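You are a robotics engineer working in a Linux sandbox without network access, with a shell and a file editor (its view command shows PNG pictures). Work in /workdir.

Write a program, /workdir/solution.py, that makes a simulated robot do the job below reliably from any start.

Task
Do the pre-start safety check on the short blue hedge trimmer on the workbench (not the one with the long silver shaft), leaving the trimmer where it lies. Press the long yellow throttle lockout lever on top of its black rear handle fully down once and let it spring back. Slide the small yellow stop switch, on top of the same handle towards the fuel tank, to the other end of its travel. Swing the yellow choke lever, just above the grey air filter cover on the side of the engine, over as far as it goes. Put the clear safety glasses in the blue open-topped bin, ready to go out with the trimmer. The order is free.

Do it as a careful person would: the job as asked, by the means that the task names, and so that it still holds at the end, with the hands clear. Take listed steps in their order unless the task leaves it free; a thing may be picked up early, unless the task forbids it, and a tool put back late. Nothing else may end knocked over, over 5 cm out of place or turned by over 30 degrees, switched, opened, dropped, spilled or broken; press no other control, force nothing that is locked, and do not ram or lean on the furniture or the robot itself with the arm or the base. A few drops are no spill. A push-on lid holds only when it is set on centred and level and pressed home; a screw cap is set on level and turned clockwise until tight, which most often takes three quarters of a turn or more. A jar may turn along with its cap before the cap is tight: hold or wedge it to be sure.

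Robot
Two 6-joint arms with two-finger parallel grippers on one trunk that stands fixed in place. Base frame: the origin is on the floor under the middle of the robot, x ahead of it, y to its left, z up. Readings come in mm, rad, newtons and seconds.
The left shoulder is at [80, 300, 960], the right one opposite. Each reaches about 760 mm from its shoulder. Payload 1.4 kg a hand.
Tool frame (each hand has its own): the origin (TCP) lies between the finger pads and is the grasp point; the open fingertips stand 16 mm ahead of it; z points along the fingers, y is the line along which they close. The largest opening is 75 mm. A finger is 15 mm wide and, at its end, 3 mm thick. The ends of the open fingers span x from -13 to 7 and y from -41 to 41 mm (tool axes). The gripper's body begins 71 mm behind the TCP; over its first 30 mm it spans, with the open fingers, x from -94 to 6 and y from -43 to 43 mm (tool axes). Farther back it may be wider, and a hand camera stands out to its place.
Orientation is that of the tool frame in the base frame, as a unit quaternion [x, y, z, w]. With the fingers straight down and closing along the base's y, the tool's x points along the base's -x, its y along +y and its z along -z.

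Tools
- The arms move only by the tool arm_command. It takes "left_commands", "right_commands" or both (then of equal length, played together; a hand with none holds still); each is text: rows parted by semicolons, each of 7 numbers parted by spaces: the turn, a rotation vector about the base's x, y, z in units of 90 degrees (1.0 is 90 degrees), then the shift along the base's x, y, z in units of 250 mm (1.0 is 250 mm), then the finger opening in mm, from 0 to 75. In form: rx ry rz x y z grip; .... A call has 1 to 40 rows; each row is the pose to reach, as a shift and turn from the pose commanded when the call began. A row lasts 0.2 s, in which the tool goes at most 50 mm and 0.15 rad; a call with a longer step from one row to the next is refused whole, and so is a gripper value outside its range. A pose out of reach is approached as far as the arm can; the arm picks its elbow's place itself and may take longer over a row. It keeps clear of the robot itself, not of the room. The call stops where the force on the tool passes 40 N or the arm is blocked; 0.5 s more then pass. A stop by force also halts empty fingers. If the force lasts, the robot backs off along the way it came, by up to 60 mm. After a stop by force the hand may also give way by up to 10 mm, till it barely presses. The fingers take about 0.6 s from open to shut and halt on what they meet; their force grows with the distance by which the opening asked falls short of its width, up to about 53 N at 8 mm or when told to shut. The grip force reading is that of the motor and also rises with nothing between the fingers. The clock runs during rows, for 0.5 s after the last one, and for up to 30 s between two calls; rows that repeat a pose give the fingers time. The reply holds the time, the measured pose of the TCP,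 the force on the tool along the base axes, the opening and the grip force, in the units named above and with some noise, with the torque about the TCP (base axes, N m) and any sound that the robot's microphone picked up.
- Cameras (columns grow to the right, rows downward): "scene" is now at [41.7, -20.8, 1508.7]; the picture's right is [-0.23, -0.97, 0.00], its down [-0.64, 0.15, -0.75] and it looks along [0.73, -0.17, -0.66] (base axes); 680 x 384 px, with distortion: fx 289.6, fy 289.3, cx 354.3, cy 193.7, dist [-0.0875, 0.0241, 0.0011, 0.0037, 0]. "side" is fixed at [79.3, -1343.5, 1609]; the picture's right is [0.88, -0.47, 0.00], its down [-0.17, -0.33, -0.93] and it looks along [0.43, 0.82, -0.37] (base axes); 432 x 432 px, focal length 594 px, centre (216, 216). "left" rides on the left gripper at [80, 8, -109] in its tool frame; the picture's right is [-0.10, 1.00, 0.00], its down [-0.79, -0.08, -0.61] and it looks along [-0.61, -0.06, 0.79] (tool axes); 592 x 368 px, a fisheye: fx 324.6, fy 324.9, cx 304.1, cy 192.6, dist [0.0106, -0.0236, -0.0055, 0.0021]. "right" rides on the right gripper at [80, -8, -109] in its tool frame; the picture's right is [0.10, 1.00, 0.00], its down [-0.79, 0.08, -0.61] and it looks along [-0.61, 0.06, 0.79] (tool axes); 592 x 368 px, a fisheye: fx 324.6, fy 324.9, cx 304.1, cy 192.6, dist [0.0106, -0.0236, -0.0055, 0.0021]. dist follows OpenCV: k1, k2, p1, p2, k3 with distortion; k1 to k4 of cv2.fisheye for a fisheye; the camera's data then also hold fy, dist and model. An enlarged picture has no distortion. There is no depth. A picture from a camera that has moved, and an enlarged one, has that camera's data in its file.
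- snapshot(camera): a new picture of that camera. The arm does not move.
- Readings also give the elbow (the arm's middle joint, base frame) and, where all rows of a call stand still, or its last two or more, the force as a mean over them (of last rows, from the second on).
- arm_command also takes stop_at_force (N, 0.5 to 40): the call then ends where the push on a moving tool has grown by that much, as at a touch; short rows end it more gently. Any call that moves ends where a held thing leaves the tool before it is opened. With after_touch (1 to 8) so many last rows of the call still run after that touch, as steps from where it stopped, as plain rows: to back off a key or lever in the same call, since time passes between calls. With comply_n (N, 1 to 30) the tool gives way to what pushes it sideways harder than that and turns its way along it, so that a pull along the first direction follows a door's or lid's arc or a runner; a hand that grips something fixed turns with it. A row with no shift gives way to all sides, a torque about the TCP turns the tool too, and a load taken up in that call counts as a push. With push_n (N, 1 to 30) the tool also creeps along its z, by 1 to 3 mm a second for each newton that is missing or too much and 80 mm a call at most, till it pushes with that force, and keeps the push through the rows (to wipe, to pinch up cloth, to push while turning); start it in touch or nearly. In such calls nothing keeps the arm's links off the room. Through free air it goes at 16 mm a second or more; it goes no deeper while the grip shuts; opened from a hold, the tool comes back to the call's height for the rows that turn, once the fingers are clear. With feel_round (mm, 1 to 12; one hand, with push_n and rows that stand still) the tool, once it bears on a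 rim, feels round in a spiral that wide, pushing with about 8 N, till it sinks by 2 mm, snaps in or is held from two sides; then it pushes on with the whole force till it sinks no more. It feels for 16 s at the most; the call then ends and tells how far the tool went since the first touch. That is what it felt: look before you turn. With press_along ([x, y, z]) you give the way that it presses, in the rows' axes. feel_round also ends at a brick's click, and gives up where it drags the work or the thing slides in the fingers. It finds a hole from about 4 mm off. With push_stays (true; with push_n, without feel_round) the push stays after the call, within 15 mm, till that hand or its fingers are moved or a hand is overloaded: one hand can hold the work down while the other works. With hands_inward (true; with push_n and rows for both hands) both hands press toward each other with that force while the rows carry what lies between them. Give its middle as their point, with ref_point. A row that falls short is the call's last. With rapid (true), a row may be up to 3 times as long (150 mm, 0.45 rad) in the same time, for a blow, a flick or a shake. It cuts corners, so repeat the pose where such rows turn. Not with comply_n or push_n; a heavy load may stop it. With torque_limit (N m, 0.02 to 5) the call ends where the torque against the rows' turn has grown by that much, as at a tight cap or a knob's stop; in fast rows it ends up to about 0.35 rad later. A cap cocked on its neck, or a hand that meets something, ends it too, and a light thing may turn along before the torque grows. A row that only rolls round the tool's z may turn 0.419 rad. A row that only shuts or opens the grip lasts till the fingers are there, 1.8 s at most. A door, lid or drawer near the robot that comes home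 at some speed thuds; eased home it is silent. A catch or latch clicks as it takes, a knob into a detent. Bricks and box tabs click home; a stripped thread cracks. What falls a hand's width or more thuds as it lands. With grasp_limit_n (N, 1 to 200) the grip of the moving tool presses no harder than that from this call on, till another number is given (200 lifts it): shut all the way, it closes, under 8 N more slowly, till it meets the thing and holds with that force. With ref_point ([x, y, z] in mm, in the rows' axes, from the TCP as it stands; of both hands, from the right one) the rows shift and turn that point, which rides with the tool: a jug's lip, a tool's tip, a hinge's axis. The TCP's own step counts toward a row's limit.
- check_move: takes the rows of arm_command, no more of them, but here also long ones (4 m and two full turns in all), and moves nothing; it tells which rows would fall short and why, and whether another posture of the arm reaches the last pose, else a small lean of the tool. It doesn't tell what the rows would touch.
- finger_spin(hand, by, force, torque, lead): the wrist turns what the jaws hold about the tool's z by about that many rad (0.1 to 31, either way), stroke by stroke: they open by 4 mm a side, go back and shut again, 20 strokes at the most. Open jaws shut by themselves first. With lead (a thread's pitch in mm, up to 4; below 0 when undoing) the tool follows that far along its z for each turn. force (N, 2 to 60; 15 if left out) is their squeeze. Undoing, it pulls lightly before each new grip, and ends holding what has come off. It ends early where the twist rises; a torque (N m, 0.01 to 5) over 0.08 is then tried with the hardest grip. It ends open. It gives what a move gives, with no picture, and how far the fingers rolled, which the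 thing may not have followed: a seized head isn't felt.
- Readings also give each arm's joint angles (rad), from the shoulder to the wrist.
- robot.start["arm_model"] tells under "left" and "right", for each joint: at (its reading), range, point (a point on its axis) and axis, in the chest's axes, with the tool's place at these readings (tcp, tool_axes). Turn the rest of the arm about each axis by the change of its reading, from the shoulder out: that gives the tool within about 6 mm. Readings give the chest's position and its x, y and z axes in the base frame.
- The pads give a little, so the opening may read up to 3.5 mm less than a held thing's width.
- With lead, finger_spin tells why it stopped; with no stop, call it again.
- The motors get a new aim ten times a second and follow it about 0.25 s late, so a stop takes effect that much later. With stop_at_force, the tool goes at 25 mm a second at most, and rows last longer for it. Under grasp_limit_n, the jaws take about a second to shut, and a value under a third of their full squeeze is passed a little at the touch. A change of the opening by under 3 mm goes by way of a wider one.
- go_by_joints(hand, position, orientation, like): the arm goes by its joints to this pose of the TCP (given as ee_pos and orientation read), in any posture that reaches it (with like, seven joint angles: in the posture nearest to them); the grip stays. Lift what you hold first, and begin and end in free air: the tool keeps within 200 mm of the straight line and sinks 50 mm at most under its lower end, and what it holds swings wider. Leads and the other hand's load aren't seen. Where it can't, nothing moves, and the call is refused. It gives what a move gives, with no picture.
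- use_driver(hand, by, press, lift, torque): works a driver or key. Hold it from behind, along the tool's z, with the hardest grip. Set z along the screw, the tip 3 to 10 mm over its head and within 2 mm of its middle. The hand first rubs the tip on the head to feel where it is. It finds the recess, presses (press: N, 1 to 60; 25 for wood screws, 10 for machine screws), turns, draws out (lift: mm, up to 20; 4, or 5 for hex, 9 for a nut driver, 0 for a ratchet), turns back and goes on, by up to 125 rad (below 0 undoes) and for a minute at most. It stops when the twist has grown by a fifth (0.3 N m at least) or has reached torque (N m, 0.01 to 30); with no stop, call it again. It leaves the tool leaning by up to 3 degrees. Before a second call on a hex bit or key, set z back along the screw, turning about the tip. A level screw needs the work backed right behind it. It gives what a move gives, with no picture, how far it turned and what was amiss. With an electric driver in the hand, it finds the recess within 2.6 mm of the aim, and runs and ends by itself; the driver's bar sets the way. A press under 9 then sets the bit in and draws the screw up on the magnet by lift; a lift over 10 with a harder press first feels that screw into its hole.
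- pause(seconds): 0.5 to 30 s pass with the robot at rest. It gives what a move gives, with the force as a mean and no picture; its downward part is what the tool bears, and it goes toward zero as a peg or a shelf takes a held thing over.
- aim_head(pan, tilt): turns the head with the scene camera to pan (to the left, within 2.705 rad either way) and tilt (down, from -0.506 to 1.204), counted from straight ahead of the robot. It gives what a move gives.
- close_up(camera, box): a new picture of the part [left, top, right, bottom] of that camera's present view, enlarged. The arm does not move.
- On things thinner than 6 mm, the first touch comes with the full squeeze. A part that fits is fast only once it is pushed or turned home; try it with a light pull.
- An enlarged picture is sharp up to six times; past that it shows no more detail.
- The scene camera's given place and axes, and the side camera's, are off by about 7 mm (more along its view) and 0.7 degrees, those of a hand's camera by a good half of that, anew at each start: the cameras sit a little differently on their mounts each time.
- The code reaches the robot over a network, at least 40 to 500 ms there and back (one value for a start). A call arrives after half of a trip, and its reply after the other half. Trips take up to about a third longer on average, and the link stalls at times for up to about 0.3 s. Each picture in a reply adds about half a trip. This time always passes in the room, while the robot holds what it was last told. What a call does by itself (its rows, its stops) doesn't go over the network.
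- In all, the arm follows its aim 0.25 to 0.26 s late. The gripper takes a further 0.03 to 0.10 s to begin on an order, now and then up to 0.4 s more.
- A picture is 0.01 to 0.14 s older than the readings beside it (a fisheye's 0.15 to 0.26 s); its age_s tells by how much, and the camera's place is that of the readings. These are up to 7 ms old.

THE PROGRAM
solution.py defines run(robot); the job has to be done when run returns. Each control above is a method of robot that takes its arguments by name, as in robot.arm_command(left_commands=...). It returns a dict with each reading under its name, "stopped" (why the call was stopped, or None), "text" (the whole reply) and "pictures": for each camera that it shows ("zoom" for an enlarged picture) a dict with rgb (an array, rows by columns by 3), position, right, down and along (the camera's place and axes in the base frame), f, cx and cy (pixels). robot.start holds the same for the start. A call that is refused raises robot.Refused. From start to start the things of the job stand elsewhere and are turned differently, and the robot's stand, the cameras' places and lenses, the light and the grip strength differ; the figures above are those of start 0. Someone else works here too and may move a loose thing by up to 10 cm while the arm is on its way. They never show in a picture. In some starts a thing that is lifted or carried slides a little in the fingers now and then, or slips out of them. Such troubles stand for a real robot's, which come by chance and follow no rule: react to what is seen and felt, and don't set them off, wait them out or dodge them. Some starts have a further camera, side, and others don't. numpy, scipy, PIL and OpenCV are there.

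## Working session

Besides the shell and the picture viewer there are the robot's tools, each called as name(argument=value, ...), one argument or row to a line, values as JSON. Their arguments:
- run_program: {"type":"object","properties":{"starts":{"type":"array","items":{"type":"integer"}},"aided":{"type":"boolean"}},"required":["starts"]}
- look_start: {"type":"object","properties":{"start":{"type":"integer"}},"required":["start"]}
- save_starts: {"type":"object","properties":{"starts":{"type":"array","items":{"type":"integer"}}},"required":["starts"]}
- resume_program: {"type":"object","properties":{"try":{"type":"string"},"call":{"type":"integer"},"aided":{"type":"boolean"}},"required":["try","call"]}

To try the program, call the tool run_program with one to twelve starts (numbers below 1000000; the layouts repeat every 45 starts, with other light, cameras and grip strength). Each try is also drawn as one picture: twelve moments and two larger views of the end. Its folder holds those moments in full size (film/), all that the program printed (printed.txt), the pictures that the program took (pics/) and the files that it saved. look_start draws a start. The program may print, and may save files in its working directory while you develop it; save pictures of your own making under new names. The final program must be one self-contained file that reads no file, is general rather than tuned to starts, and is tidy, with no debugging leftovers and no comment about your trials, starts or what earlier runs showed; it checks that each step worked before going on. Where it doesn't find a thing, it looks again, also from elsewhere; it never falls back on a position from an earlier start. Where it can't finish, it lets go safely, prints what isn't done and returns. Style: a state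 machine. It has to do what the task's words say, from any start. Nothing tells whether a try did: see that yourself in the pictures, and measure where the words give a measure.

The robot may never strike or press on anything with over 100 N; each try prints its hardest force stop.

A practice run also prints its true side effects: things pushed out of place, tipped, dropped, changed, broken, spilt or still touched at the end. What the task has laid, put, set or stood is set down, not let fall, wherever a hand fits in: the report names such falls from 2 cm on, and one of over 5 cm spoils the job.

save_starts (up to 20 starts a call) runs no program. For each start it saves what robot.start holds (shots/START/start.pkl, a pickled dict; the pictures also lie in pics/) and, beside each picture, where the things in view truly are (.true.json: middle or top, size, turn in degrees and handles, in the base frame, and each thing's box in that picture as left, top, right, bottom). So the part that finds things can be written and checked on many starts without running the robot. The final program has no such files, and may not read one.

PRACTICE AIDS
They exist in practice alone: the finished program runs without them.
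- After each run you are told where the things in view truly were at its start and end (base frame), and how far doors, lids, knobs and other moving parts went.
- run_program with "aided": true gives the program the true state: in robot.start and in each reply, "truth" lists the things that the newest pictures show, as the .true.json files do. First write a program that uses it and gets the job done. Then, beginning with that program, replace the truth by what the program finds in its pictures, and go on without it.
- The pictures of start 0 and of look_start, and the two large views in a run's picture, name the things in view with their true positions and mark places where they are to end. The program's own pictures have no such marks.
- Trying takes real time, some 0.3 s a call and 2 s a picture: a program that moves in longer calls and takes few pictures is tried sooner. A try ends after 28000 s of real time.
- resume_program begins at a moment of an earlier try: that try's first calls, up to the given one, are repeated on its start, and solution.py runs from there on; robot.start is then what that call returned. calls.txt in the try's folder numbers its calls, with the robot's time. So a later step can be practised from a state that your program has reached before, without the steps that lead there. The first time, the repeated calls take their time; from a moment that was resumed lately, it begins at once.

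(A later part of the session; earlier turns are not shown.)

```bash
cd /workdir/dev; cat src/10_geom.py src/15_fit.py src/20_trimmer.py
```

```text
import collections
import functools
import itertools

import cv2
import numpy as np
from scipy.interpolate import CubicSpline
from scipy.spatial.transform import Rotation

UP = np.array([0.0, 0.0, 1.0])
BENCH_Z = 920.0


class Trouble(Exception):
    """A step could not be carried out."""


# ---------------------------------------------------------------- geometry

def vec(*values):
    return np.array(values, float)


def norm(v):
    return np.linalg.norm(v, axis=-1)


def unit(v):
    return v / np.maximum(norm(v), 1e-9)[..., None]


def rotation(rotvec):
    return cv2.Rodrigues(np.asarray(rotvec, float))[0]


def rotvec_of(matrix):
    return Rotation.from_matrix(matrix).as_rotvec()


def turn(axis, degrees):
    """The matrix of a turn about an axis; a stack of them for an array of angles."""
    cross = np.cross(np.eye(3), np.eye(3)["xyz".index(axis)])
    angle = np.radians(degrees)[..., None, None]
    return np.eye(3) + np.sin(angle) * cross + (1 - np.cos(angle)) * (cross @ cross)


def apply(matrices, vectors):
    return np.einsum("...ij,...j->...i", matrices, vectors)


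def orthonormal(matrix):
    u, _, vt = np.linalg.svd(np.asarray(matrix, float))
    return u @ vt


def bearing(v):
    return np.degrees(np.arctan2(v[..., 1], v[..., 0]))


def elevation(v):
    return np.degrees(np.arctan2(v[..., 2], norm(v[..., :2])))


def tool_axes(heading, dip, roll=0.0):
    """Fingers pointing along `heading`, `dip` below level; at roll 0 the camera hangs below."""
    return turn("z", heading) @ turn("y", 90 + dip) @ turn("z", roll)


class Pose:
    """A rigid placement, or a stack of them; calling it takes points from its frame to the outer one."""

    def __init__(self, axes, origin):
        self.R = np.asarray(axes, float)
        self.p = np.asarray(origin, float)

    def __call__(self, points):
        points = np.asarray(points, float)
        return points @ self.R.swapaxes(-1, -2) + (self.p if points.ndim == 1 else self.p[..., None, :])

    def __matmul__(self, other):
        return Pose(self.R @ other.R, apply(self.R, other.p) + self.p)

    def __getitem__(self, index):
        return Pose(self.R[index], self.p[index])

    def local(self, points):
        return self.inverse()(points)

    def inverse(self):
        back = self.R.swapaxes(-1, -2)
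        return Pose(back, -apply(back, self.p))

    def shifted(self, shift):
        return Pose(self.R, self.p + shift)

    def backed(self, distance):
        return self.shifted(-distance * self.R[..., 2])

    def turned(self, matrix, about):
        return Pose(matrix @ self.R, about + matrix @ (self.p - about))

    @property
    def yaw(self):
        return bearing(self.R[:, 0])


def box_corners(centre, half, tilt=0.0):
    signs = np.array(list(itertools.product((-1, 1), repeat=3)))
    return signs * half @ turn("x", tilt).T + centre


def box_distance(points, boxes):
    """Signed distance from each point to the nearest of the boxes [x0, x1, y0, y1, z0, z1]."""
    nearest, coordinates = np.inf, np.moveaxis(points, -1, 0)
    for box in boxes:
        out = [np.maximum(low - c, c - high) for c, (low, high) in zip(coordinates, box.reshape(3, 2))]
        apart = np.sqrt(sum(np.maximum(o, 0) ** 2 for o in out))
        nearest = np.minimum(nearest, apart + np.minimum(np.maximum.reduce(out), 0))
    return nearest


def behind_boxes(eye, points, boxes):
    """Which of the points the boxes hide from the eye."""
    ray = (points - eye)[..., None, :] + 1e-9
    a, b = ((boxes[:, end::2] - eye[..., None, :]) / ray for end in (0, 1))
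    enter, leave = np.minimum(a, b).max(-1), np.maximum(a, b).min(-1)
    return ((enter < leave) & (enter > 0) & (enter < 1)).any(-1)


# ---------------------------------------------------------------- pictures

class View:
    """A picture together with the camera that took it."""

    def __init__(self, picture):
        self.rgb = np.asarray(picture["rgb"], np.float32)
        self.size = np.array(self.rgb.shape[1::-1])
        self.eye = np.array(picture["position"], float)
        self.axes = orthonormal([picture["right"], picture["down"], picture["along"]])
        self.focal = vec(picture["f"], picture.get("fy", picture["f"]))
        self.centre = vec(picture["cx"], picture["cy"])
        self.fisheye = picture.get("model") == "fisheye"
        self.dist = np.array(picture.get("dist", np.zeros(5)), float)
        self.blind = np.zeros(self.rgb.shape[:2], np.uint8)

    def yellow_edges(self):
        return edge_rating((self.rgb[..., :2].min(-1) - self.rgb[..., 2]) / 12, yellowness(self.rgb))

    def blue_edges(self):
        return edge_rating((self.rgb[..., 2] - self.rgb[..., 0]) / 12, blueness(self.rgb))

    def bin_edges(self):
        return edge_rating((self.rgb[..., 2] - self.rgb[..., 0]) / 12, 2 * coolness(self.rgb))

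    def white_edges(self):
        level = 5 * np.log(self.rgb.min(-1) + 10)
        return edge_rating(level, level / 2)

    def project(self, points):
        x, y, z = np.moveaxis((np.asarray(points, float) - self.eye) @ self.axes.T, -1, 0)
        if self.fisheye:
            r = np.hypot(x, y) + 1e-9
            angle = np.arctan2(r, z)
            scale = angle * np.polyval([*self.dist[3::-1], 1], np.minimum(angle, 1.3) ** 2) / r
            u, v = x * scale, y * scale
        else:
            k1, k2, p1, p2, k3 = self.dist
            x, y = (np.clip(c / np.maximum(z, 1e-3), -3, 3) for c in (x, y))
            r2 = x * x + y * y
            radial = np.polyval([k3, k2, k1, 1], np.minimum(r2, 3))
            u = x * radial + 2 * p1 * x * y + p2 * (r2 + 2 * x * x)
            v = y * radial + p1 * (r2 + 2 * y * y) + 2 * p2 * x * y
        return np.stack([u, v], -1) * self.focal + self.centre

    def rays(self, pixels):
        flat = ((np.asarray(pixels, float) - self.centre) / self.focal).reshape(-1, 1, 2)
        undistort = cv2.fisheye.undistortPoints if self.fisheye else cv2.undistortPoints
        flat = undistort(flat, np.eye(3), self.dist).reshape(-1, 2)
        return unit(np.c_[flat, np.ones(len(flat))] @ self.axes)

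    def on_level(self, pixels, z):
        """Where the rays through the pixels meet the level plane at height z."""
        rays = self.rays(pixels)
        return self.eye + rays * ((z - self.eye[2]) / np.minimum(rays[:, 2], -1e-3))[:, None]

    def facing(self, point):
        """The camera's axes, turned to look at the point."""
        along = unit(point - self.eye)
        right = unit(np.cross(self.axes[1], along))
        return np.array([right, np.cross(along, right), along])

    def pixels_per_mm(self, points):
        offset = np.asarray(points, float) - self.eye
        return self.focal[0] / (norm(offset) if self.fisheye else np.abs(offset @ self.axes[2]))

    def box_round(self, point, width):
        """A part of the picture, about `width` mm wide, round the point."""
        half = self.size * min(0.49, width * self.pixels_per_mm(point) / self.size[0] / 2)
        middle = np.clip(self.project(point), half, self.size - half)
        return np.r_[middle - half, middle + half].astype(int).tolist()

    def silhouette(self, corners, radius):
        """A mask of the convex body that has these corners and is rounded by the radius."""
        mask, hull = np.zeros_like(self.blind), cv2.convexHull((16 * self.project(corners)).astype(np.int32))
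        cv2.fillConvexPoly(mask, hull, 1, shift=4)
        return cv2.polylines(mask, [hull], True, 1, max(1, int(2 * radius * self.pixels_per_mm(corners[0]))), shift=4)

    def shows(self, pixels, margin=2):
        inside = ((pixels >= margin) & (pixels <= self.size - 1 - margin)).all(-1)
        return inside & (sample(self.blind, pixels, cv2.INTER_NEAREST) == 0)


def sample(image, pixels, how=cv2.INTER_LINEAR):
    """The image's values at an array of pixel positions; zero outside it."""
    shape, count = pixels.shape[:-1], pixels[..., 0].size
    grid = np.zeros(((count // 1000 + 1) * 1000, 2), np.float32)
    grid[:count] = pixels.reshape(-1, 2)
    values = cv2.remap(image, grid.reshape(-1, 1000, 2), None, how)
    return values.reshape(-1, *image.shape[2:])[:count].reshape(shape + image.shape[2:])


def ramp(values, low, high):
    return np.clip((values - low) / (high - low), 0, 1).astype(np.float32)


def blur(image, sigma):
    return cv2.GaussianBlur(image, (0, 0), sigma)


def yellowness(rgb):
    r, g, b = np.moveaxis(rgb, -1, 0)
    return ramp((np.minimum(r, g) - b) / (g + 12), 0.42, 0.6) * ramp(g / (r + 5), 0.5, 0.6)


def blueness(rgb):
    r, _, b = np.moveaxis(rgb, -1, 0)
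    return ramp((b - r) / (b + 15), 0.12, 0.3)


def coolness(rgb):
    """One for blue and zero for wood; a blue wall that mirrors the wood lies between."""
    r, _, b = np.moveaxis(rgb, -1, 0)
    return (blueness(rgb) + ramp((b - r) / (b + 15), -0.45, -0.1)) / 2


def darkness(rgb):
    value = rgb.max(-1)
    return ramp(value / np.percentile(value, 80), 0.4, 0.22)


def peak_of(scores):
    """The (column, row) of the highest score, to a fraction of a cell, or None at the border."""
    row, col = np.unravel_index(scores.argmax(), scores.shape)
    if not (0 < row < scores.shape[0] - 1 and 0 < col < scores.shape[1] - 1):
        return None
    lines = scores[row, col - 1:col + 2], scores[row - 1:row + 2, col]
    return vec(col, row) + [0.5 * (a - c) / min(a - 2 * b + c, -1e-9) for a, b, c in lines]


# ---------------------------------------------------------------- fitting models to pictures
#
# A "mark" is (image, points): the image is high where those points of a thing should show.
# A "cue" is a row [x, y, z, nu, nv, place, weight]: this point of the thing was seen at that
# place along the picture's direction (nu, nv).

def grid_of(*axes):
    return np.stack(np.meshgrid(*axes, indexing="ij"), -1).reshape(-1, len(axes))


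def span(reach, step):
    return np.arange(-(reach // step), reach // step + 0.5) * step


def best_match(view, marks, pose, shifts, yaws=(0,)):
    """Tries the pose with every shift and yaw; returns the best one and its score (up to 1)."""
    best, top = pose, -np.inf
    for yaw in yaws:
        turned = Pose(turn("z", yaw) @ pose.R, pose.p)
        scores = 0
        for image, points in marks:
            pixels = view.project(turned(points) + shifts[:, None])
            scores += np.where(view.shows(pixels), sample(image, pixels), 0.2).mean(1) / len(marks)
        if scores.max() > top:
            best, top = turned.shifted(shifts[scores.argmax()]), scores.max()
    return best, top


def search_bench(view, marks, pose, shifts, yaws, step):
    """As best_match, then closing in on the best placement from a grid `step` mm wide."""
    pose, score = best_match(view, marks, pose, shifts, yaws)
    for size in (step / 2, step / 5):
        shifts = grid_of(span(3 * size, size), span(3 * size, size), [0])
        pose, score = best_match(view, marks, pose, shifts, span(3, 1) * size / step * 5)
    return pose, score


def outline(view, pose, corners, spacing=2.5):
    """Points on the silhouette of a convex part, with their outward directions in the picture."""
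    pixels = view.project(pose(corners))
    hull = cv2.convexHull(pixels.astype(np.float32), returnPoints=False).ravel()
    starts, ends = corners[hull], corners[np.roll(hull, -1)]
    lengths = norm(pixels[np.roll(hull, -1)] - pixels[hull]) / view.pixels_per_mm(pose(starts))
    along = np.arange(spacing / 2, lengths.sum(), spacing)
    side = np.searchsorted(np.cumsum(lengths), along)
    share = 1 - (np.cumsum(lengths)[side] - along) / lengths[side]
    points = starts[side] + (ends - starts)[side] * share[:, None]
    return points, across(view, pose, points, unit(ends - starts)[side])


def across(view, pose, points, tangents):
    step = unit(view.project(pose(points + tangents)) - view.project(pose(points)))
    return step[:, ::-1] * [1, -1]


def line_cues(view, pose, points, normals, respond, reach, swell=0.0, weight=0.5):
    """Looks along each normal for the peak of `respond`, which rates profiles of the picture."""
    if not len(points):
        return np.zeros((0, 7))
    scale = view.pixels_per_mm(pose(points))
    centres = view.project(pose(points)) + normals * (swell * scale)[:, None]
    pitch = max(0.5, np.median(scale) / 4)
    steps = span(reach * np.median(scale) + 7 * pitch, pitch)
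    pixels = centres[:, None] + steps[:, None] * normals[:, None]
    rating = respond(pixels) * view.shows(pixels)
    rating = (rating * np.exp(-0.4 * (steps / steps[-1]) ** 2))[:, 5:-5]
    peak = rating[:, 1:-1].argmax(1)
    before, at, after = (rating[np.arange(len(peak)), peak + i] for i in range(3))
    found = (at > 1) & (at >= np.maximum(before, after))
    offset = steps[6 + peak] + pitch * 0.5 * (before - after) / np.minimum(before - 2 * at + after, -1e-6)
    place = (view.project(pose(points)) * normals).sum(1) + offset
    return np.c_[points, normals, place, np.full(len(place), weight)][found]


def edge_rating(strength, presence):
    """Rates the steps on a profile where a colour ends."""
    def respond(pixels):
        level, there = sample(strength, pixels), sample(presence, pixels)
        drop = np.roll(level, 2, 1) - np.roll(level, -2, 1)
        return drop * (np.roll(there, 5, 1) - np.roll(there, -5, 1) > 0.4)
    return respond


def disc_cues(view, pose, discs, reach):
    """Finds bright or dark discs [x, y, z, radius, sign] that face along the thing's -x."""
    shade, cues = np.log(view.rgb[..., 1] + 10), []
    for *centre, radius, sign in discs:
        if not view.shows(view.project(pose(centre)), 8) or unit(centre - pose.local(view.eye))[0] < 0.55:
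            continue
        inner, outer = span(1.7 * radius, 1 / 3), span(1.7 * radius + reach + 0.7, 1 / 3)
        patch = grid_of([0], outer, outer).reshape(len(outer), len(outer), 3)
        patch = sample(shade, np.clip(view.project(pose(centre + patch)), 0, view.size - 1))
        disc = sign * np.clip(2 * (radius - np.hypot(inner, inner[:, None])), -1, 1)
        scores = cv2.matchTemplate(patch, disc.astype(np.float32), cv2.TM_CCOEFF_NORMED)
        peak = peak_of(scores)
        if peak is not None and scores.max() > 0.68:
            dz, dy = (peak - (len(scores) - 1) / 2) / 3
            u, v = view.project(pose(centre + vec(0, dy, dz)))
            cues += [[*centre, 1, 0, u, 2.5], [*centre, 0, 1, v, 2.5]]
    return np.reshape(cues, (-1, 7))


def share_seen(view, pose, points, agreeing, least=30):
    return len(agreeing) / max(least, view.shows(view.project(pose(points))).sum())


def misfit(view, pose, cues):
    """How far each cue lies from the model, in mm."""
    points = pose(cues[:, :3])
    return ((view.project(points) * cues[:, 3:5]).sum(1) - cues[:, 5]) / view.pixels_per_mm(points)


def refine(view, pose, find_cues, reaches, pivot, slack):
    """Fits the pose to the picture, letting it go by about `slack` (mm, degrees) about the pivot.

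    Returns the pose and the cues that agree with it."""
    spread = np.repeat([slack[0], np.radians(slack[1])], 3)

    def moved(change):
        return pose.turned(rotation(change[3:] * spread[3:]), pivot).shifted(change[:3] * spread[:3])

    change = np.zeros(6)
    for reach in reaches:
        cues = find_cues(view, moved(change), reach)
        if len(cues) < 6:
            return pose, cues[:0]
        for width in reach * vec(1, 0.5, 0.3, 0.25, 0.25):
            errors = misfit(view, moved(change), cues)
            slope = np.stack([misfit(view, moved(change + 0.01 * e), cues) - errors for e in np.eye(6)], 1) * 100
            weights = (cues[:, 6] / max(0.5, reach / 4)) ** 2 / (1 + (errors / width) ** 2) ** 2
            change -= np.linalg.solve(slope.T * weights @ slope + np.eye(6), slope.T * weights @ errors + change)
    return moved(change), cues[np.abs(misfit(view, moved(change), cues)) < reaches[-1] / 2]


# ---------------------------------------------------------------- the trimmer
#
# Its frame: origin on the bench under the fuel cap, y towards the rear handle, x away from the
# air filter's side.

SCREWS = vec([-14.2, 211.3, 80.4, 3.8, 1], [-14.5, 191.4, 20.2, 3.8, 1], [-14.8, 91.0, 17.3, 2.6, 1],
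             [-18.0, 31.8, 23.7, 4.6, 1], [-18.0, 3.3, 23.5, 4.6, 1], [-17.8, 48.0, 84.2, 2.6, 1],
             [-14.7, 103.4, 129.0, 2.4, 1], [-15.0, 86.0, 131.4, 3.6, 1], [-55.3, -163.8, 166.0, 3, -1],
             [-49.0, -172.6, 126.5, 3, -1], [-49.5, -173.1, 57.5, 3, -1], [-55.6, -53.6, 145.7, 3, -1])
HANDLE_TOP = vec([62, 145], [85, 141.5], [100, 138], [118, 134], [150, 125.5], [170, 117])
SWITCH_TRAVEL = 11 * unit(vec(0, -0.99, 0.15))
CHOKE_PIVOT, CHOKE_TRAVEL = vec(-58, -117, 145.3), 45.0
ENGINE = vec(-55, 55, -186, -30, 30, 181)
TRIMMER_BOXES = vec(ENGINE, [-45, 45, -135, -35, 0, 200], [-62, 15, -62, 8, 190, 212],
                    [-100, -55, -166, -84, 0, 140], [-112, -100, -135, -113, 90, 118],
                    [-48, 48, -40, 48, 0, 130], [-24, 24, -24, 24, 0, 152], [-16, 16, 45, 70, 0, 145],
                    [-16, 16, 70, 170, 0, 120], [-16, 16, 170, 225, 0, 115],
                    [-112, 114, -255, -205, 0, 120], [-112, 114, -272, -226, 120, 211],
                    [-70, 70, -310, -170, 0, 160])


def prism(profile, half_width):
    return vec(*[[x, y, z] for y, z in profile for x in (-half_width, half_width)])


def column(plan, low, high):
    return vec(*[[x, y, z] for x, y in plan for z in (low, high)])


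def handle_top(y):
    return np.interp(y, *HANDLE_TOP.T)


COVER = column([(side * x, y) for side in (-1, 1) for x, y in
                [(33.5, -30.2), (53.8, -50.4), (53.8, -173.8), (42.4, -184.5)]], 160.2, 178.8)
PARTS = {    # the corners of each part's core and the radius by which it is rounded
    "cap": (column([turn("z", a)[:2, 0] * 22.6 for a in range(0, 360, 10)], 131.5, 150.5), 0.8),
    "knob": (box_corners([-105.2, -124.0, 103.7], [3.3, 1.2, 11], -30), 2.5),
    "trigger": (prism([(114.1, 93.4), (112.1, 84.5), (108.9, 76.5), (87.2, 96.7)], 4.3), 1.5),
    "lever": (prism([(117.3, 133), (140.3, 133.4), (151.6, 131.4), (160.2, 128.4), (163, 125.5),
                     (164.7, 116.2)], 3.5), 2.0),
    "switch": (box_corners([0, 79.9, 145], [4.4, 3.0, 2.2], -8.6), 1.3),
    "choke": (box_corners([-62.3, -130.7, 145.3], [10.7, 13.5, 3.6]), 1.3),
}


def part_corners(name, state):
    """The corners of a part in the trimmer's frame after this share of its travel."""
    corners = PARTS[name][0]
    if name == "choke":
        swung = (corners - CHOKE_PIVOT) @ turn("z", CHOKE_TRAVEL * state) + CHOKE_PIVOT
        return np.minimum(swung, [-56.5, np.inf, np.inf])    # the rest lies inside the engine
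    return corners + SWITCH_TRAVEL * state


def part_cues(view, pose, name, state, reach):
    radius = PARTS[name][1]
    points, normals = outline(view, pose, part_corners(name, state))
    heights = points[:, 2]
    clear = {"trigger": heights < 92, "choke": heights > 145, "knob": heights > 0,
             "cap": ~behind_boxes(pose.local(view.eye), points - [0, 3, 0], ENGINE[None])
             }.get(name, heights + radius > handle_top(points[:, 1]) + 2)
    return line_cues(view, pose, points[clear], normals[clear], view.yellow_edges, reach, radius)


def cover_cues(view, pose, reach):
    """The two ends and the near lower edge of the engine's blue cover."""
    points, normals = outline(view, pose, COVER, 3)
    ends = (points[:, 2] > 161) & (points[:, 2] < 177)
    lower = grid_of([-53.8], np.arange(-170, -52, 6), [160.2])
    points = np.vstack([points[ends], lower])
    normals = np.vstack([normals[ends], across(view, pose, lower, vec(0, 1, 0))])
    return line_cues(view, pose, points, normals, view.blue_edges, reach, 1.5)


def trimmer_cues(states):
    """The cues of the fixed parts and of the controls whose states are given."""
    def find(view, pose, reach):
        parts = {"cap": 0, "knob": 0, "trigger": 0, "lever": 0, **states}
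        return np.vstack([disc_cues(view, pose, SCREWS, reach), cover_cues(view, pose, reach)]
                         + [part_cues(view, pose, name, state, reach) for name, state in parts.items()])
    return find


def trimmer_marks(view, softness):
    yellow = vec([-22, 0, 141], [-18, 12, 141], [-18, -10, 141], [-108, -120, 111], [-108, -124, 104],
                 [-108, -128, 97], [-73, -123, 147], [-73, -136, 147], [-5, 140, 132], [-5, 153, 129],
                 [-5, 76, 146], [-5, 104, 88])
    black = vec([-14, 72, 120], [-14, 95, 116], [-14, 125, 120], [-14, 150, 104], [-14, 175, 97],
                [-14, 203, 62], [-14, 191, 38], [-14, 150, 20], [-14, 110, 20], [-14, 60, 24], [-14, 58, 90])
    blue = grid_of([-55], np.linspace(-140, -55, 6), [164, 175])
    return [(blur(yellowness(view.rgb), softness), yellow), (blur(darkness(view.rgb), softness), black),
            (blur(blueness(view.rgb), softness), blue)]
```

```bash
cd /workdir/dev; cat src/25_things.py src/30_arm.py
```

```text
# ---------------------------------------------------------------- the glasses
#
# Their frame: origin on the bench under the middle of the folded glasses, x along them, y towards
# the temples.

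def curve(count, *knots):
    """Points along a smooth curve through the knots, each followed by its tangent."""
    spline, along = CubicSpline(np.linspace(0, 1, len(knots)), knots), np.linspace(0.02, 0.98, count)
    return np.c_[spline(along), unit(spline(along, 1))]


def mirrored(*knots):
    return np.vstack([vec(*knots[:0:-1]) * [-1, 1, 1], knots])


def lens_foot(x):
    return np.interp(np.abs(x), [0, 15, 35, 55, 68], [20, 2, 0, 6, 20])


BROW = curve(27, *mirrored([0, -18.9, 41.8], [26.6, -16.1, 41.9], [49, -5.4, 42], [68, 11.9, 42.1]))
NOSE = curve(7, *mirrored([0, -16.4, 26.1], [5.4, -16.2, 23.1], [10, -15.9, 13.3], [12.1, -15.5, 7]))
TEMPLES = np.vstack([curve(8, [-66, 28.7, 34.1], [-22, 30.6, 33.4]), curve(7, [62, 21.9, 33.9], [22, 23.2, 33.1])])
TEMPLE_ENDS = np.vstack([curve(12, [-19, 30.7, 33], [2, 30.8, 29.5], [24, 31.3, 20], [41, 32.2, 6.1]),
                         curve(12, [19, 23.2, 33], [-2, 24.5, 29.5], [-24, 25.7, 20.3], [-41, 25.8, 6.8])])
WHITE_PARTS = np.vstack([BROW, NOSE, TEMPLES])
GLASSES_LINES = np.vstack([WHITE_PARTS, TEMPLE_ENDS])[:, :3]
LENS_FOOT = np.c_[BROW[::2, :2], lens_foot(BROW[::2, 0])]
HINGES = vec([-72, -67.3, 7, 19.5, 23, 41], [67.3, 72, 7, 19.5, 23, 41])
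BEHIND_LENS = np.vstack([TEMPLES[:, :3], TEMPLE_ENDS[:, :3], grid_of([-70, 70], [13, 19], [24, 32, 39]),
                         [[68, 22, 34], [-70, 28, 34]]])
GLASSES = np.vstack([BROW[::2, :3], LENS_FOOT, BEHIND_LENS[::2]])
GLASSES_MIDDLE = vec(0, 3, 25)
RESTS = (0, 90, -90, 180)    # turns about their length: upright, on the lens, on the temples, upside down


def resting(rest, place):
    """The pose in which the glasses lie on the bench that way, with their middle over the place."""
    axes = turn("x", rest)
    return Pose(axes, [*(place - axes @ GLASSES_MIDDLE)[:2], BENCH_Z - (GLASSES @ axes[2]).min()])


def ridges(view, scale):
    """How much each pixel looks like a thin white line and like a thin black one."""
    disc = cv2.getStructuringElement(cv2.MORPH_ELLIPSE, (2 * int(5 * scale + 1) + 1,) * 2)
    white = cv2.morphologyEx(np.log(view.rgb.min(-1) + 10), cv2.MORPH_TOPHAT, disc)
    black = cv2.morphologyEx(np.log(view.rgb.max(-1) + 10), cv2.MORPH_BLACKHAT, disc)
    return 8 * blur(white, scale), 3 * blur(black, 1.3 * scale)


def glasses_marks(images, softness):
    white, black = (blur(cv2.dilate(ramp(image, 1, 3.5), np.ones((int(2 * softness) | 1,) * 2)), softness / 2)
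                    for image in images)
    white, black = (image - blur(image, 5 * softness) for image in (white, black))
    return [(white, BROW[1::3, :3]), (white, TEMPLES[::2, :3]), (black, TEMPLE_ENDS[1::2, :3])]


def glasses_features(view, pose):
    """The white lines, black lines and hinge outlines that should show: points, and directions across them."""
    features = [(parts[:, :3], across(view, pose, parts[:, :3], parts[:, 3:])) for parts in (WHITE_PARTS, TEMPLE_ENDS)]
    for hinge in HINGES:
        corners = grid_of(*hinge.reshape(3, 2))
        if view.pixels_per_mm(pose(corners[0])) > 1.8:
            features.append(outline(view, pose, corners, 3))
    eye = pose.local(view.eye)
    showing = [~behind_boxes(eye, points + 7 * unit(eye - points), HINGES) for points, _ in features]
    return [(points[shown], normals[shown]) for (points, normals), shown in zip(features, showing)]


def fit_glasses(view, images, pose, pivot, slack):
    """As refine, for the glasses; returns the pose and the share of their features that is seen."""
    ratings = [functools.partial(sample, image) for image in images] + [view.white_edges] * 2

    def cues(view, pose, reach):
        return np.vstack([line_cues(view, pose, *feature, rating, reach, weight=1)
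                          for feature, rating in zip(glasses_features(view, pose), ratings)])

    pose, agreeing = refine(view, pose, cues, (7, 4, 2.5, 2), pivot, slack)
    return pose, share_seen(view, pose, np.vstack([points for points, _ in glasses_features(view, pose)]), agreeing, 45)


# ---------------------------------------------------------------- the bin
#
# Its frame: origin on the bench under its middle, y away from its low end.

def bin_edges(x, front, back, top, low, corner):
    """Points along the bin's outer edges: place, tangent and the radius of the rounding there."""
    a, b, c = x - corner, front + corner, back - corner
    edges = [([-a, back, z], [a, back, z], 0) for z in (0, top)] + [([-a, front, z], [a, front, z], 0) for z in (0, low)]
    for side in (-1, 1):
        edges += [([side * x, b, z], [side * x, c, z], 0) for z in (0, top)]
        edges += [([side * a, y, 0], [side * a, y, top], corner) for y in (b, c)]
    return vec(*[[*point, *unit(np.subtract(end, start)), radius] for start, end, radius in edges
                 for point in np.linspace(start, end, 12)[1:-1]])


BIN_EDGES = bin_edges(73.6, -117, 117, 123.8, 64.5, 6)
BIN_FLOOR = 3.0
BIN_WALLS = vec([-74, -70, -117, 117, 0, 124], [70, 74, -117, 117, 0, 124], [-74, 74, 113, 117, 0, 124],
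                [-74, 74, -117, -113, 0, 65], [-74, -63, -117, -113, 0, 124], [63, 74, -117, -113, 0, 124],
                [-74, 74, 106, 117, 98, 118])
BIN_BOXES = np.vstack([BIN_WALLS, [-74, 74, -117, 117, 0, BIN_FLOOR]])
BIN_BLOCK = vec([-75, 75, -118, 118, 0, 125])
BIN_LABEL = vec([-53, 53, -119, -117, 29, 54])
BIN_MIDDLE = vec(0, 0, 62)
BIN_INSIDE = grid_of(span(50, 25), span(90, 30), [25])


def bin_overlap(view, middle, radius):
    """A function that rates poses of the bin by how well it would cover the blue seen round `middle`."""
    points = grid_of(span(radius, 10), span(radius, 10), [0]) @ view.facing(middle)
    points = middle + points[(norm(points) < radius) & view.shows(view.project(middle + points))]
    blue, cool = (sample(image(view.rgb), view.project(points)) for image in (blueness, coolness))

    def rate(pose):
        eye, ends = pose.local(view.eye), pose.local(view.eye + 4 * (points - view.eye))
        covered = behind_boxes(eye, ends, BIN_BOXES) & ~(behind_boxes(eye, ends, BIN_LABEL) & (eye[1] < BIN_LABEL[0, 2]))
        return blue[covered].sum() / (blue.sum() + (1 - cool[covered]).sum() + 1)
    return rate


def bin_outline(view, pose):
    """The points of the bin's edges that show against the room, and their outward directions there."""
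    eye, (points, tangents, radii) = pose.local(view.eye), np.split(BIN_EDGES, [3, 6], 1)
    aside = unit(np.cross(tangents, points - eye))
    left, right = (behind_boxes(eye, eye + 4 * (points + side * aside * (radii + 6) - eye), BIN_BOXES)
                   for side in (-1, 1))
    outward = aside * np.where(left, 1, -1)[:, None]
    return (points + outward * radii)[left != right], outward[left != right]


def bin_cues(view, pose, reach):
    points, outward = bin_outline(view, pose)
    normals = unit(view.project(pose(points + outward)) - view.project(pose(points)))
    return line_cues(view, pose, points, normals, view.bin_edges, reach, weight=1)


# ---------------------------------------------------------------- arms
#
# A posture is six joint angles in degrees: swing, shoulder, elbow, wrist pitch, wrist yaw, roll.

LIMITS = vec([-145, 145], [-60, 115], [22, 172], [-85, 85], [-85, 85], [-115, 115])
SHOULDER, UPPER_ARM, FOREARM, WRIST_LINK = vec(20, 0, 0), vec(0, 0, 264), vec(-60, 0, 245), vec(0, 0, 74)
WRIST = vec(-44, 0, -166.3)    # where the last two joints meet, in the tool frame
TIP = vec(6, 0, 16)            # the lower corner of the shut fingertips, in the tool frame
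PAD = vec(-5, 0, -6)           # between the middles of the pads
HAND_CAMERA = vec(80, 0, -109)
PLAY = vec(0.13, 0.4, 0.32, 0.32, 0.24, 0.2)    # how far each joint trails its aim through friction
FOLDED, TUCKED, RAISED = (-17, 83, 79, 0, 0), (-38, 142, 0, 0, 0), (-17, 83, -5, 0, 0)


def at_tip(axes, tip):
    return Pose(axes, tip - axes @ TIP)


def hand_spheres(gap):
    """The hand as spheres [x, y, z, radius] in the tool frame."""
    finger = [(13, [1], 3), (0, [3, -9], 3), (-15, [1, -12, -24], 5),
              (-35, [-4, -25, -45], 10), (-58, [-8, -35, -60, -80], 15)]
    spheres = [[x, side * (gap / 2 + half), z, half]
               for z, xs, half in finger for x in xs for side in (-1, 1)]
    spheres += [[x, y, -86, 20] for x in (-78, -44, -10) for y in (-32, 0, 32)]
    spheres += [[-44, 0, z, 36] for z in (-120, -145, -166)]
    spheres += [[80, 0, -112, 26], [45, 0, -118, 14], [15, 0, -118, 14]]
    return np.array(spheres, float)


def outside_fingers(points, gap):
    """How far points in the tool frame lie outside the wedge that two fingers and their gap make up."""
    x, y, back = points[..., 0], np.abs(points[..., 1]), TIP[2] - points[..., 2]
    edge = np.interp(back, [0, 16, 31, 51, 74], [-5, -13, -29, -55, -95])
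    return np.max([-back, x - 7, (edge - x) / 1.25, y - gap / 2 - 2.5 - back / 4], 0)


def between(a, b, share):
    return Pose(rotation(rotvec_of(b.R @ a.R.T) * share) @ a.R, a.p + (b.p - a.p) * share)


def rows_needed(a, b, step, twist=0.115):
    return max(norm(b.p - a.p) / step, norm(rotvec_of(b.R @ a.R.T)) / min(twist, step / 150))


def rows_through(start, goals, *limits):
    """Poses on the straight way through the goals, no farther apart than the limits allow."""
    poses = []
    for a, b in zip([start, *goals], goals):
        count = max(1, int(np.ceil(rows_needed(a, b, *limits))))
        poses += [between(a, b, (i + 1) / count) for i in range(count)]
    return poses


class Arm:
    """One arm with its gripper and camera; poses are given as the readings give them."""

    def __init__(self, robot, side):
        self.robot, self.side = robot, side
        outward = 1 if side == "left" else -1
        self.base = robot.start["chest position"] + vec(60, 300 * outward, 0)
        self.rests = [(70 * outward, *FOLDED), (-30 * outward, *TUCKED), (105 * outward, *FOLDED)]
        self.camera_shift = self.view = None
        self.lead = np.zeros(6)
        self.read(robot.start)
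        self.grip = float(np.clip(self.gap, 0, 75))
        self.aim, self.trail = self.pose, []    # the pose as commanded, and earlier ones to go back by
        self.first_view = self.pose, View(robot.start["pictures"][side])
        mask_hand(self.first_view[1], self.pose, 20)

    def forward(self, q):
        """The tool's pose in this posture, and the places of the elbow and the two wrist joints."""
        q = np.moveaxis(q, -1, 0)
        plane = turn("z", q[0])
        pitches = plane @ turn("y", np.cumsum(q[1:4], 0))
        links = [axes @ link for axes, link in zip(pitches, (UPPER_ARM, FOREARM, WRIST_LINK))]
        joints = self.base + plane @ SHOULDER + np.cumsum(links, 0)
        axes = pitches[-1] @ turn("x", q[4]) @ turn("z", q[5])
        return Pose(axes, joints[-1] - axes @ WRIST), joints

    def posture_at(self, pose):
        """The posture that puts the tool there, whatever the joints' limits; NaN if much too far."""
        wrist = pose(WRIST) - self.base
        back = turn("z", -bearing(wrist))
        axes = back @ pose.R
        pitch = (bearing(axes[..., ::-2, 2]) + 60) % 360 - 60
        yaw, roll = -np.degrees(np.arcsin(np.clip(axes[..., 1, 2], -1, 1))), bearing(axes[..., 1, 1::-1])
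        end = apply(back, wrist) - SHOULDER - turn("y", pitch) @ WRIST_LINK
        a, b, c = norm(UPPER_ARM), norm(FOREARM), norm(end)
        cosine = (c * c - a * a - b * b) / (2 * a * b)
        bend = np.arccos(np.where(cosine < 1.1, np.clip(cosine, -1, 1), np.nan))
        shoulder = bearing(end[..., ::-2]) - np.degrees(np.arctan2(b * np.sin(bend), a + b * np.cos(bend)))
        elbow = np.degrees(bend) - bearing(FOREARM[::-2])
        return np.stack([bearing(wrist), shoulder, elbow, pitch - shoulder - elbow, yaw, roll], -1)

    def ease(self, pose):
        """How many degrees the tightest joint has to spare there; below zero if out of reach."""
        q = self.posture_at(pose)
        return np.nan_to_num(np.minimum(q - LIMITS[:, 0], LIMITS[:, 1] - q).min(-1), nan=-90)

    def raised(self, pose, height):
        """The pose after the shoulder alone has lifted the fingertips by about `height` mm."""
        angle = np.degrees(height / norm((pose(TIP) - self.base)[..., :2]))
        return self.forward(self.posture_at(pose) - angle[..., None] * np.eye(6)[1])[0]

    def pointing_at(self, point):
        """The pose that brings the fingertips nearest to the point by the wrist alone."""
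        q, wrist = self.posture_at(self.pose), np.eye(6)[3:5]
        slope = np.stack([self.forward(q + e)[0](TIP) - self.pose(TIP) for e in wrist], 1)
        return self.forward(q + np.linalg.lstsq(slope, point - self.pose(TIP), rcond=None)[0] @ wrist)[0]

    def spheres(self, pose, gap):
        """The hand and forearm as centres in the base frame and radii."""
        hand = hand_spheres(gap)
        elbow, end, wrist = self.forward(self.posture_at(pose))[1]
        forearm = np.stack([*np.linspace(wrist, end, 3), *np.linspace(end, elbow, 6)[1:]], -2)
        return np.concatenate([pose(hand[:, :3]), forearm], -2), np.r_[hand[:, 3], np.full(8, 38)]

    def can_see(self, points):
        """Which points in the tool frame the hand's camera shows, past the nearly shut fingers."""
        pose, view = self.first_view
        return view.shows(view.project(pose(points)))

    def read(self, reply):
        own = {key[len(self.side) + 1:]: value for key, value in reply.items()
               if key.startswith(self.side + "_")}
        self.pose = Pose(Rotation.from_quat(own["orientation"]).as_matrix(), own["ee_pos"])
        self.force = np.array(own["wrist_force"], float)  #DEV
        self.gap = own["finger_gap"]

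    def lead_on(self, poses):
        """The poses with each joint led a little in the way that it turns, to make up for friction."""
        aims, first, q = [], self.lead, self.posture_at(self.pose)
        for pose in poses:
            q, before = self.posture_at(pose), q
            if np.isfinite(q - before).all():
                play = PLAY + vec(0, 0.6, 0, 0, 0, 0) * max(0, np.sin(np.radians(q[1])))
                self.lead = np.clip(self.lead + 3 * (q - before), -play, play)
                pose = self.forward(q + self.lead - first)[0]
            aims.append(pose)
        return aims

    def play(self, poses, grip=None, **options):
        """Runs the poses as rows."""
        self.grip = self.grip if grip is None else grip
        origin, poses = self.pose, rows_through(self.pose, self.lead_on(poses), 49, 0.145)
        for first in range(0, len(poses), 40):
            part = poses[first:first + 40]
            rows = [np.r_[rotvec_of(pose.R @ origin.R.T) / (np.pi / 2), (pose.p - origin.p) / 250,
                          self.grip] for pose in part]
            text = "; ".join(" ".join(f"{value:.5f}" for value in row) for row in rows)
            reply = self.robot.arm_command(**{self.side + "_commands": text}, **options)
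            self.read(reply)
            self.reply = reply  #DEV
            if "out of reach" in reply["text"] or reply["stopped"]: note("  !!", reply["stopped"], [l for l in reply["text"].split("\n") if "out of reach" in l])  #DEV
            if "sound" in reply["text"].lower(): note("  ~~", [l for l in reply["text"].split("\n") if "sound" in l.lower()])  #DEV
            if reply["stopped"]:
                self.aim = self.pose
                raise Trouble(f"the {self.side} arm was stopped: {reply['stopped']}")
            self.aim = Pose(part[-1].R @ origin.R.T @ self.aim.R, self.aim.p + part[-1].p - origin.p)
            origin = part[-1]

    def move(self, *goals, step=35, hold=0, **options):
        """Straight through the goals, at most `step` mm a row."""
        if not all(np.isfinite(goal.p).all() for goal in goals):
            raise Trouble(f"the place is out of the {self.side} arm's reach")
        self.play(rows_through(self.pose, goals + goals[-1:] * hold, step), **options)

    def set_fingers(self, grip, force=200):
        self.move(self.pose, grip=grip, hold=3, grasp_limit_n=force)

    def mark(self):
        """Notes this pose as a step on the way out of a tight place."""
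        if not self.trail:
            self.aim = self.pose
        self.trail.append(self.aim)

    def steer(self, *goals, step=12):
        """As move, after a mark: any push that has built up since then is taken off on the way."""
        self.pose = self.aim
        self.move(*goals, step=step)

    def retrace(self):
        """Goes back through the noted poses."""
        if self.trail:
            way, self.trail = self.trail[::-1], []
            self.steer(*way)

    def path(self, *postures):
        """The tool's poses on the way through the postures, evenly by the joints."""
        q = [self.posture_at(self.pose)]
        for goal in np.array(postures, float):
            coarse = self.forward(np.linspace(q[-1], goal, 9))[0]
            count = 8 * max(rows_needed(coarse[i], coarse[i + 1], 38) for i in range(8))
            q += list(np.linspace(q[-1], goal, int(np.ceil(count - 1e-3)) + 1)[1:])
        return self.forward(np.array(q[1:] or q))[0]

    def mask(self, view):
        """Marks blind what the hand and the forearm may hide in another camera's picture."""
        centres, radii = self.spheres(self.pose, self.gap)
        for pixel, size in zip(view.project(centres), (radii + 22) * view.pixels_per_mm(centres)):
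            cv2.circle(view.blind, pixel.astype(int).tolist(), int(size), 1, -1)

    def look(self):
        self.view = self.view_from(self.robot.snapshot(camera=self.side), self.side)
        return self.view

    def zoom(self, point, width):
        """An enlarged part of the last view, about `width` mm wide, round the point."""
        return self.view_from(self.robot.close_up(camera=self.side, box=self.view.box_round(point, width)), "zoom")

    def view_from(self, reply, name):
        """A picture from the hand's camera, with the part that the hand covers marked blind."""
        LAST["truth"] = reply.get("truth", [])  #DEV
        view = View(reply["pictures"][name])
        view.eye = view.eye + self.pose.R @ self.camera_shift
        mask_hand(view, self.pose, self.gap)
        return view


def mask_hand(view, tool, gap):
    finger = vec([7, 0, 16], [-5, 0, 16], [7, 3, 16], [7, 11, -15], [7, 0, -50], [7, 30, -50],
                 [-75, 0, -50], [-75, 30, -50])
    parts = [(finger + [0, gap / 2, 0]) * [1, side, 1] for side in (-1, 1)]
    parts.append(box_corners([-44, 0, -80], [50, 24 + gap / 2, 10]))
    for corners in parts:
        hull = cv2.convexHull(view.project(tool(corners)).round().astype(np.int32))
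        cv2.fillConvexPoly(view.blind, hull, 1)
        cv2.polylines(view.blind, [hull], True, 1, 8)


def camera_shift(view, tool, gap):
    """How far the hand's camera sits off its given place, judged by the two open fingertips."""
    shade, rows, sides = np.log(view.rgb[..., 1] + 10), [], []
    size = int(9 * view.pixels_per_mm(tool.p))
    for side in (-1, 1):
        underside = (vec([6, 0, 16], [6, 2, 16], [7, 10, -20], [7, 0, -20]) + [0, gap / 2, 0]) * [1, side, 1]
        corners = view.project(tool(underside))
        apex = corners[:2].mean(0)
        pattern = np.full((2 * size + 1, 2 * size + 1), 255, np.uint8)
        cv2.fillConvexPoly(pattern, (16 * (corners - apex + size)).astype(np.int32), 0, cv2.LINE_AA, 4)
        around = span(2.2 * size, 1)
        patch = cv2.getRectSubPix(shade, (len(around), len(around)), apex.tolist())
        scores = cv2.matchTemplate(patch, pattern.astype(np.float32), cv2.TM_CCOEFF_NORMED)
        peak = peak_of(scores)
        if peak is None or scores.max() < 0.6:
            return None
        ray = view.rays(apex + peak - (len(scores) - 1) / 2)[0] @ tool.R
        rows.append(np.eye(3) - np.outer(ray, ray))
        sides.append(rows[-1] @ (underside[:2].mean(0) - tool.local(view.eye)))
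    return np.linalg.lstsq(np.vstack(rows), np.concatenate(sides), rcond=None)[0]


class Head:
    def __init__(self, robot):
        self.robot = robot
        self.view = View(robot.start["pictures"]["scene"])

    def face(self, point):
        """Turns to the point and returns the whole view."""
        direction = unit(point - self.view.eye)
        self.robot.aim_head(pan=float(np.radians(bearing(direction))), tilt=min(1.2, float(np.arcsin(-direction[2]))))
        self.view = View(self.robot.snapshot(camera="scene")["pictures"]["scene"])
        return self.view

    def zoom(self, point, width):
        """An enlarged picture, about `width` mm wide, round the point."""
        if not self.view.shows(self.view.project(point), self.view.size[1] / 4):
            self.face(point)
        reply = self.robot.close_up(camera="scene", box=self.view.box_round(point, width))
        LAST["truth"] = reply.get("truth", [])  #DEV
        return View(reply["pictures"]["zoom"])
```

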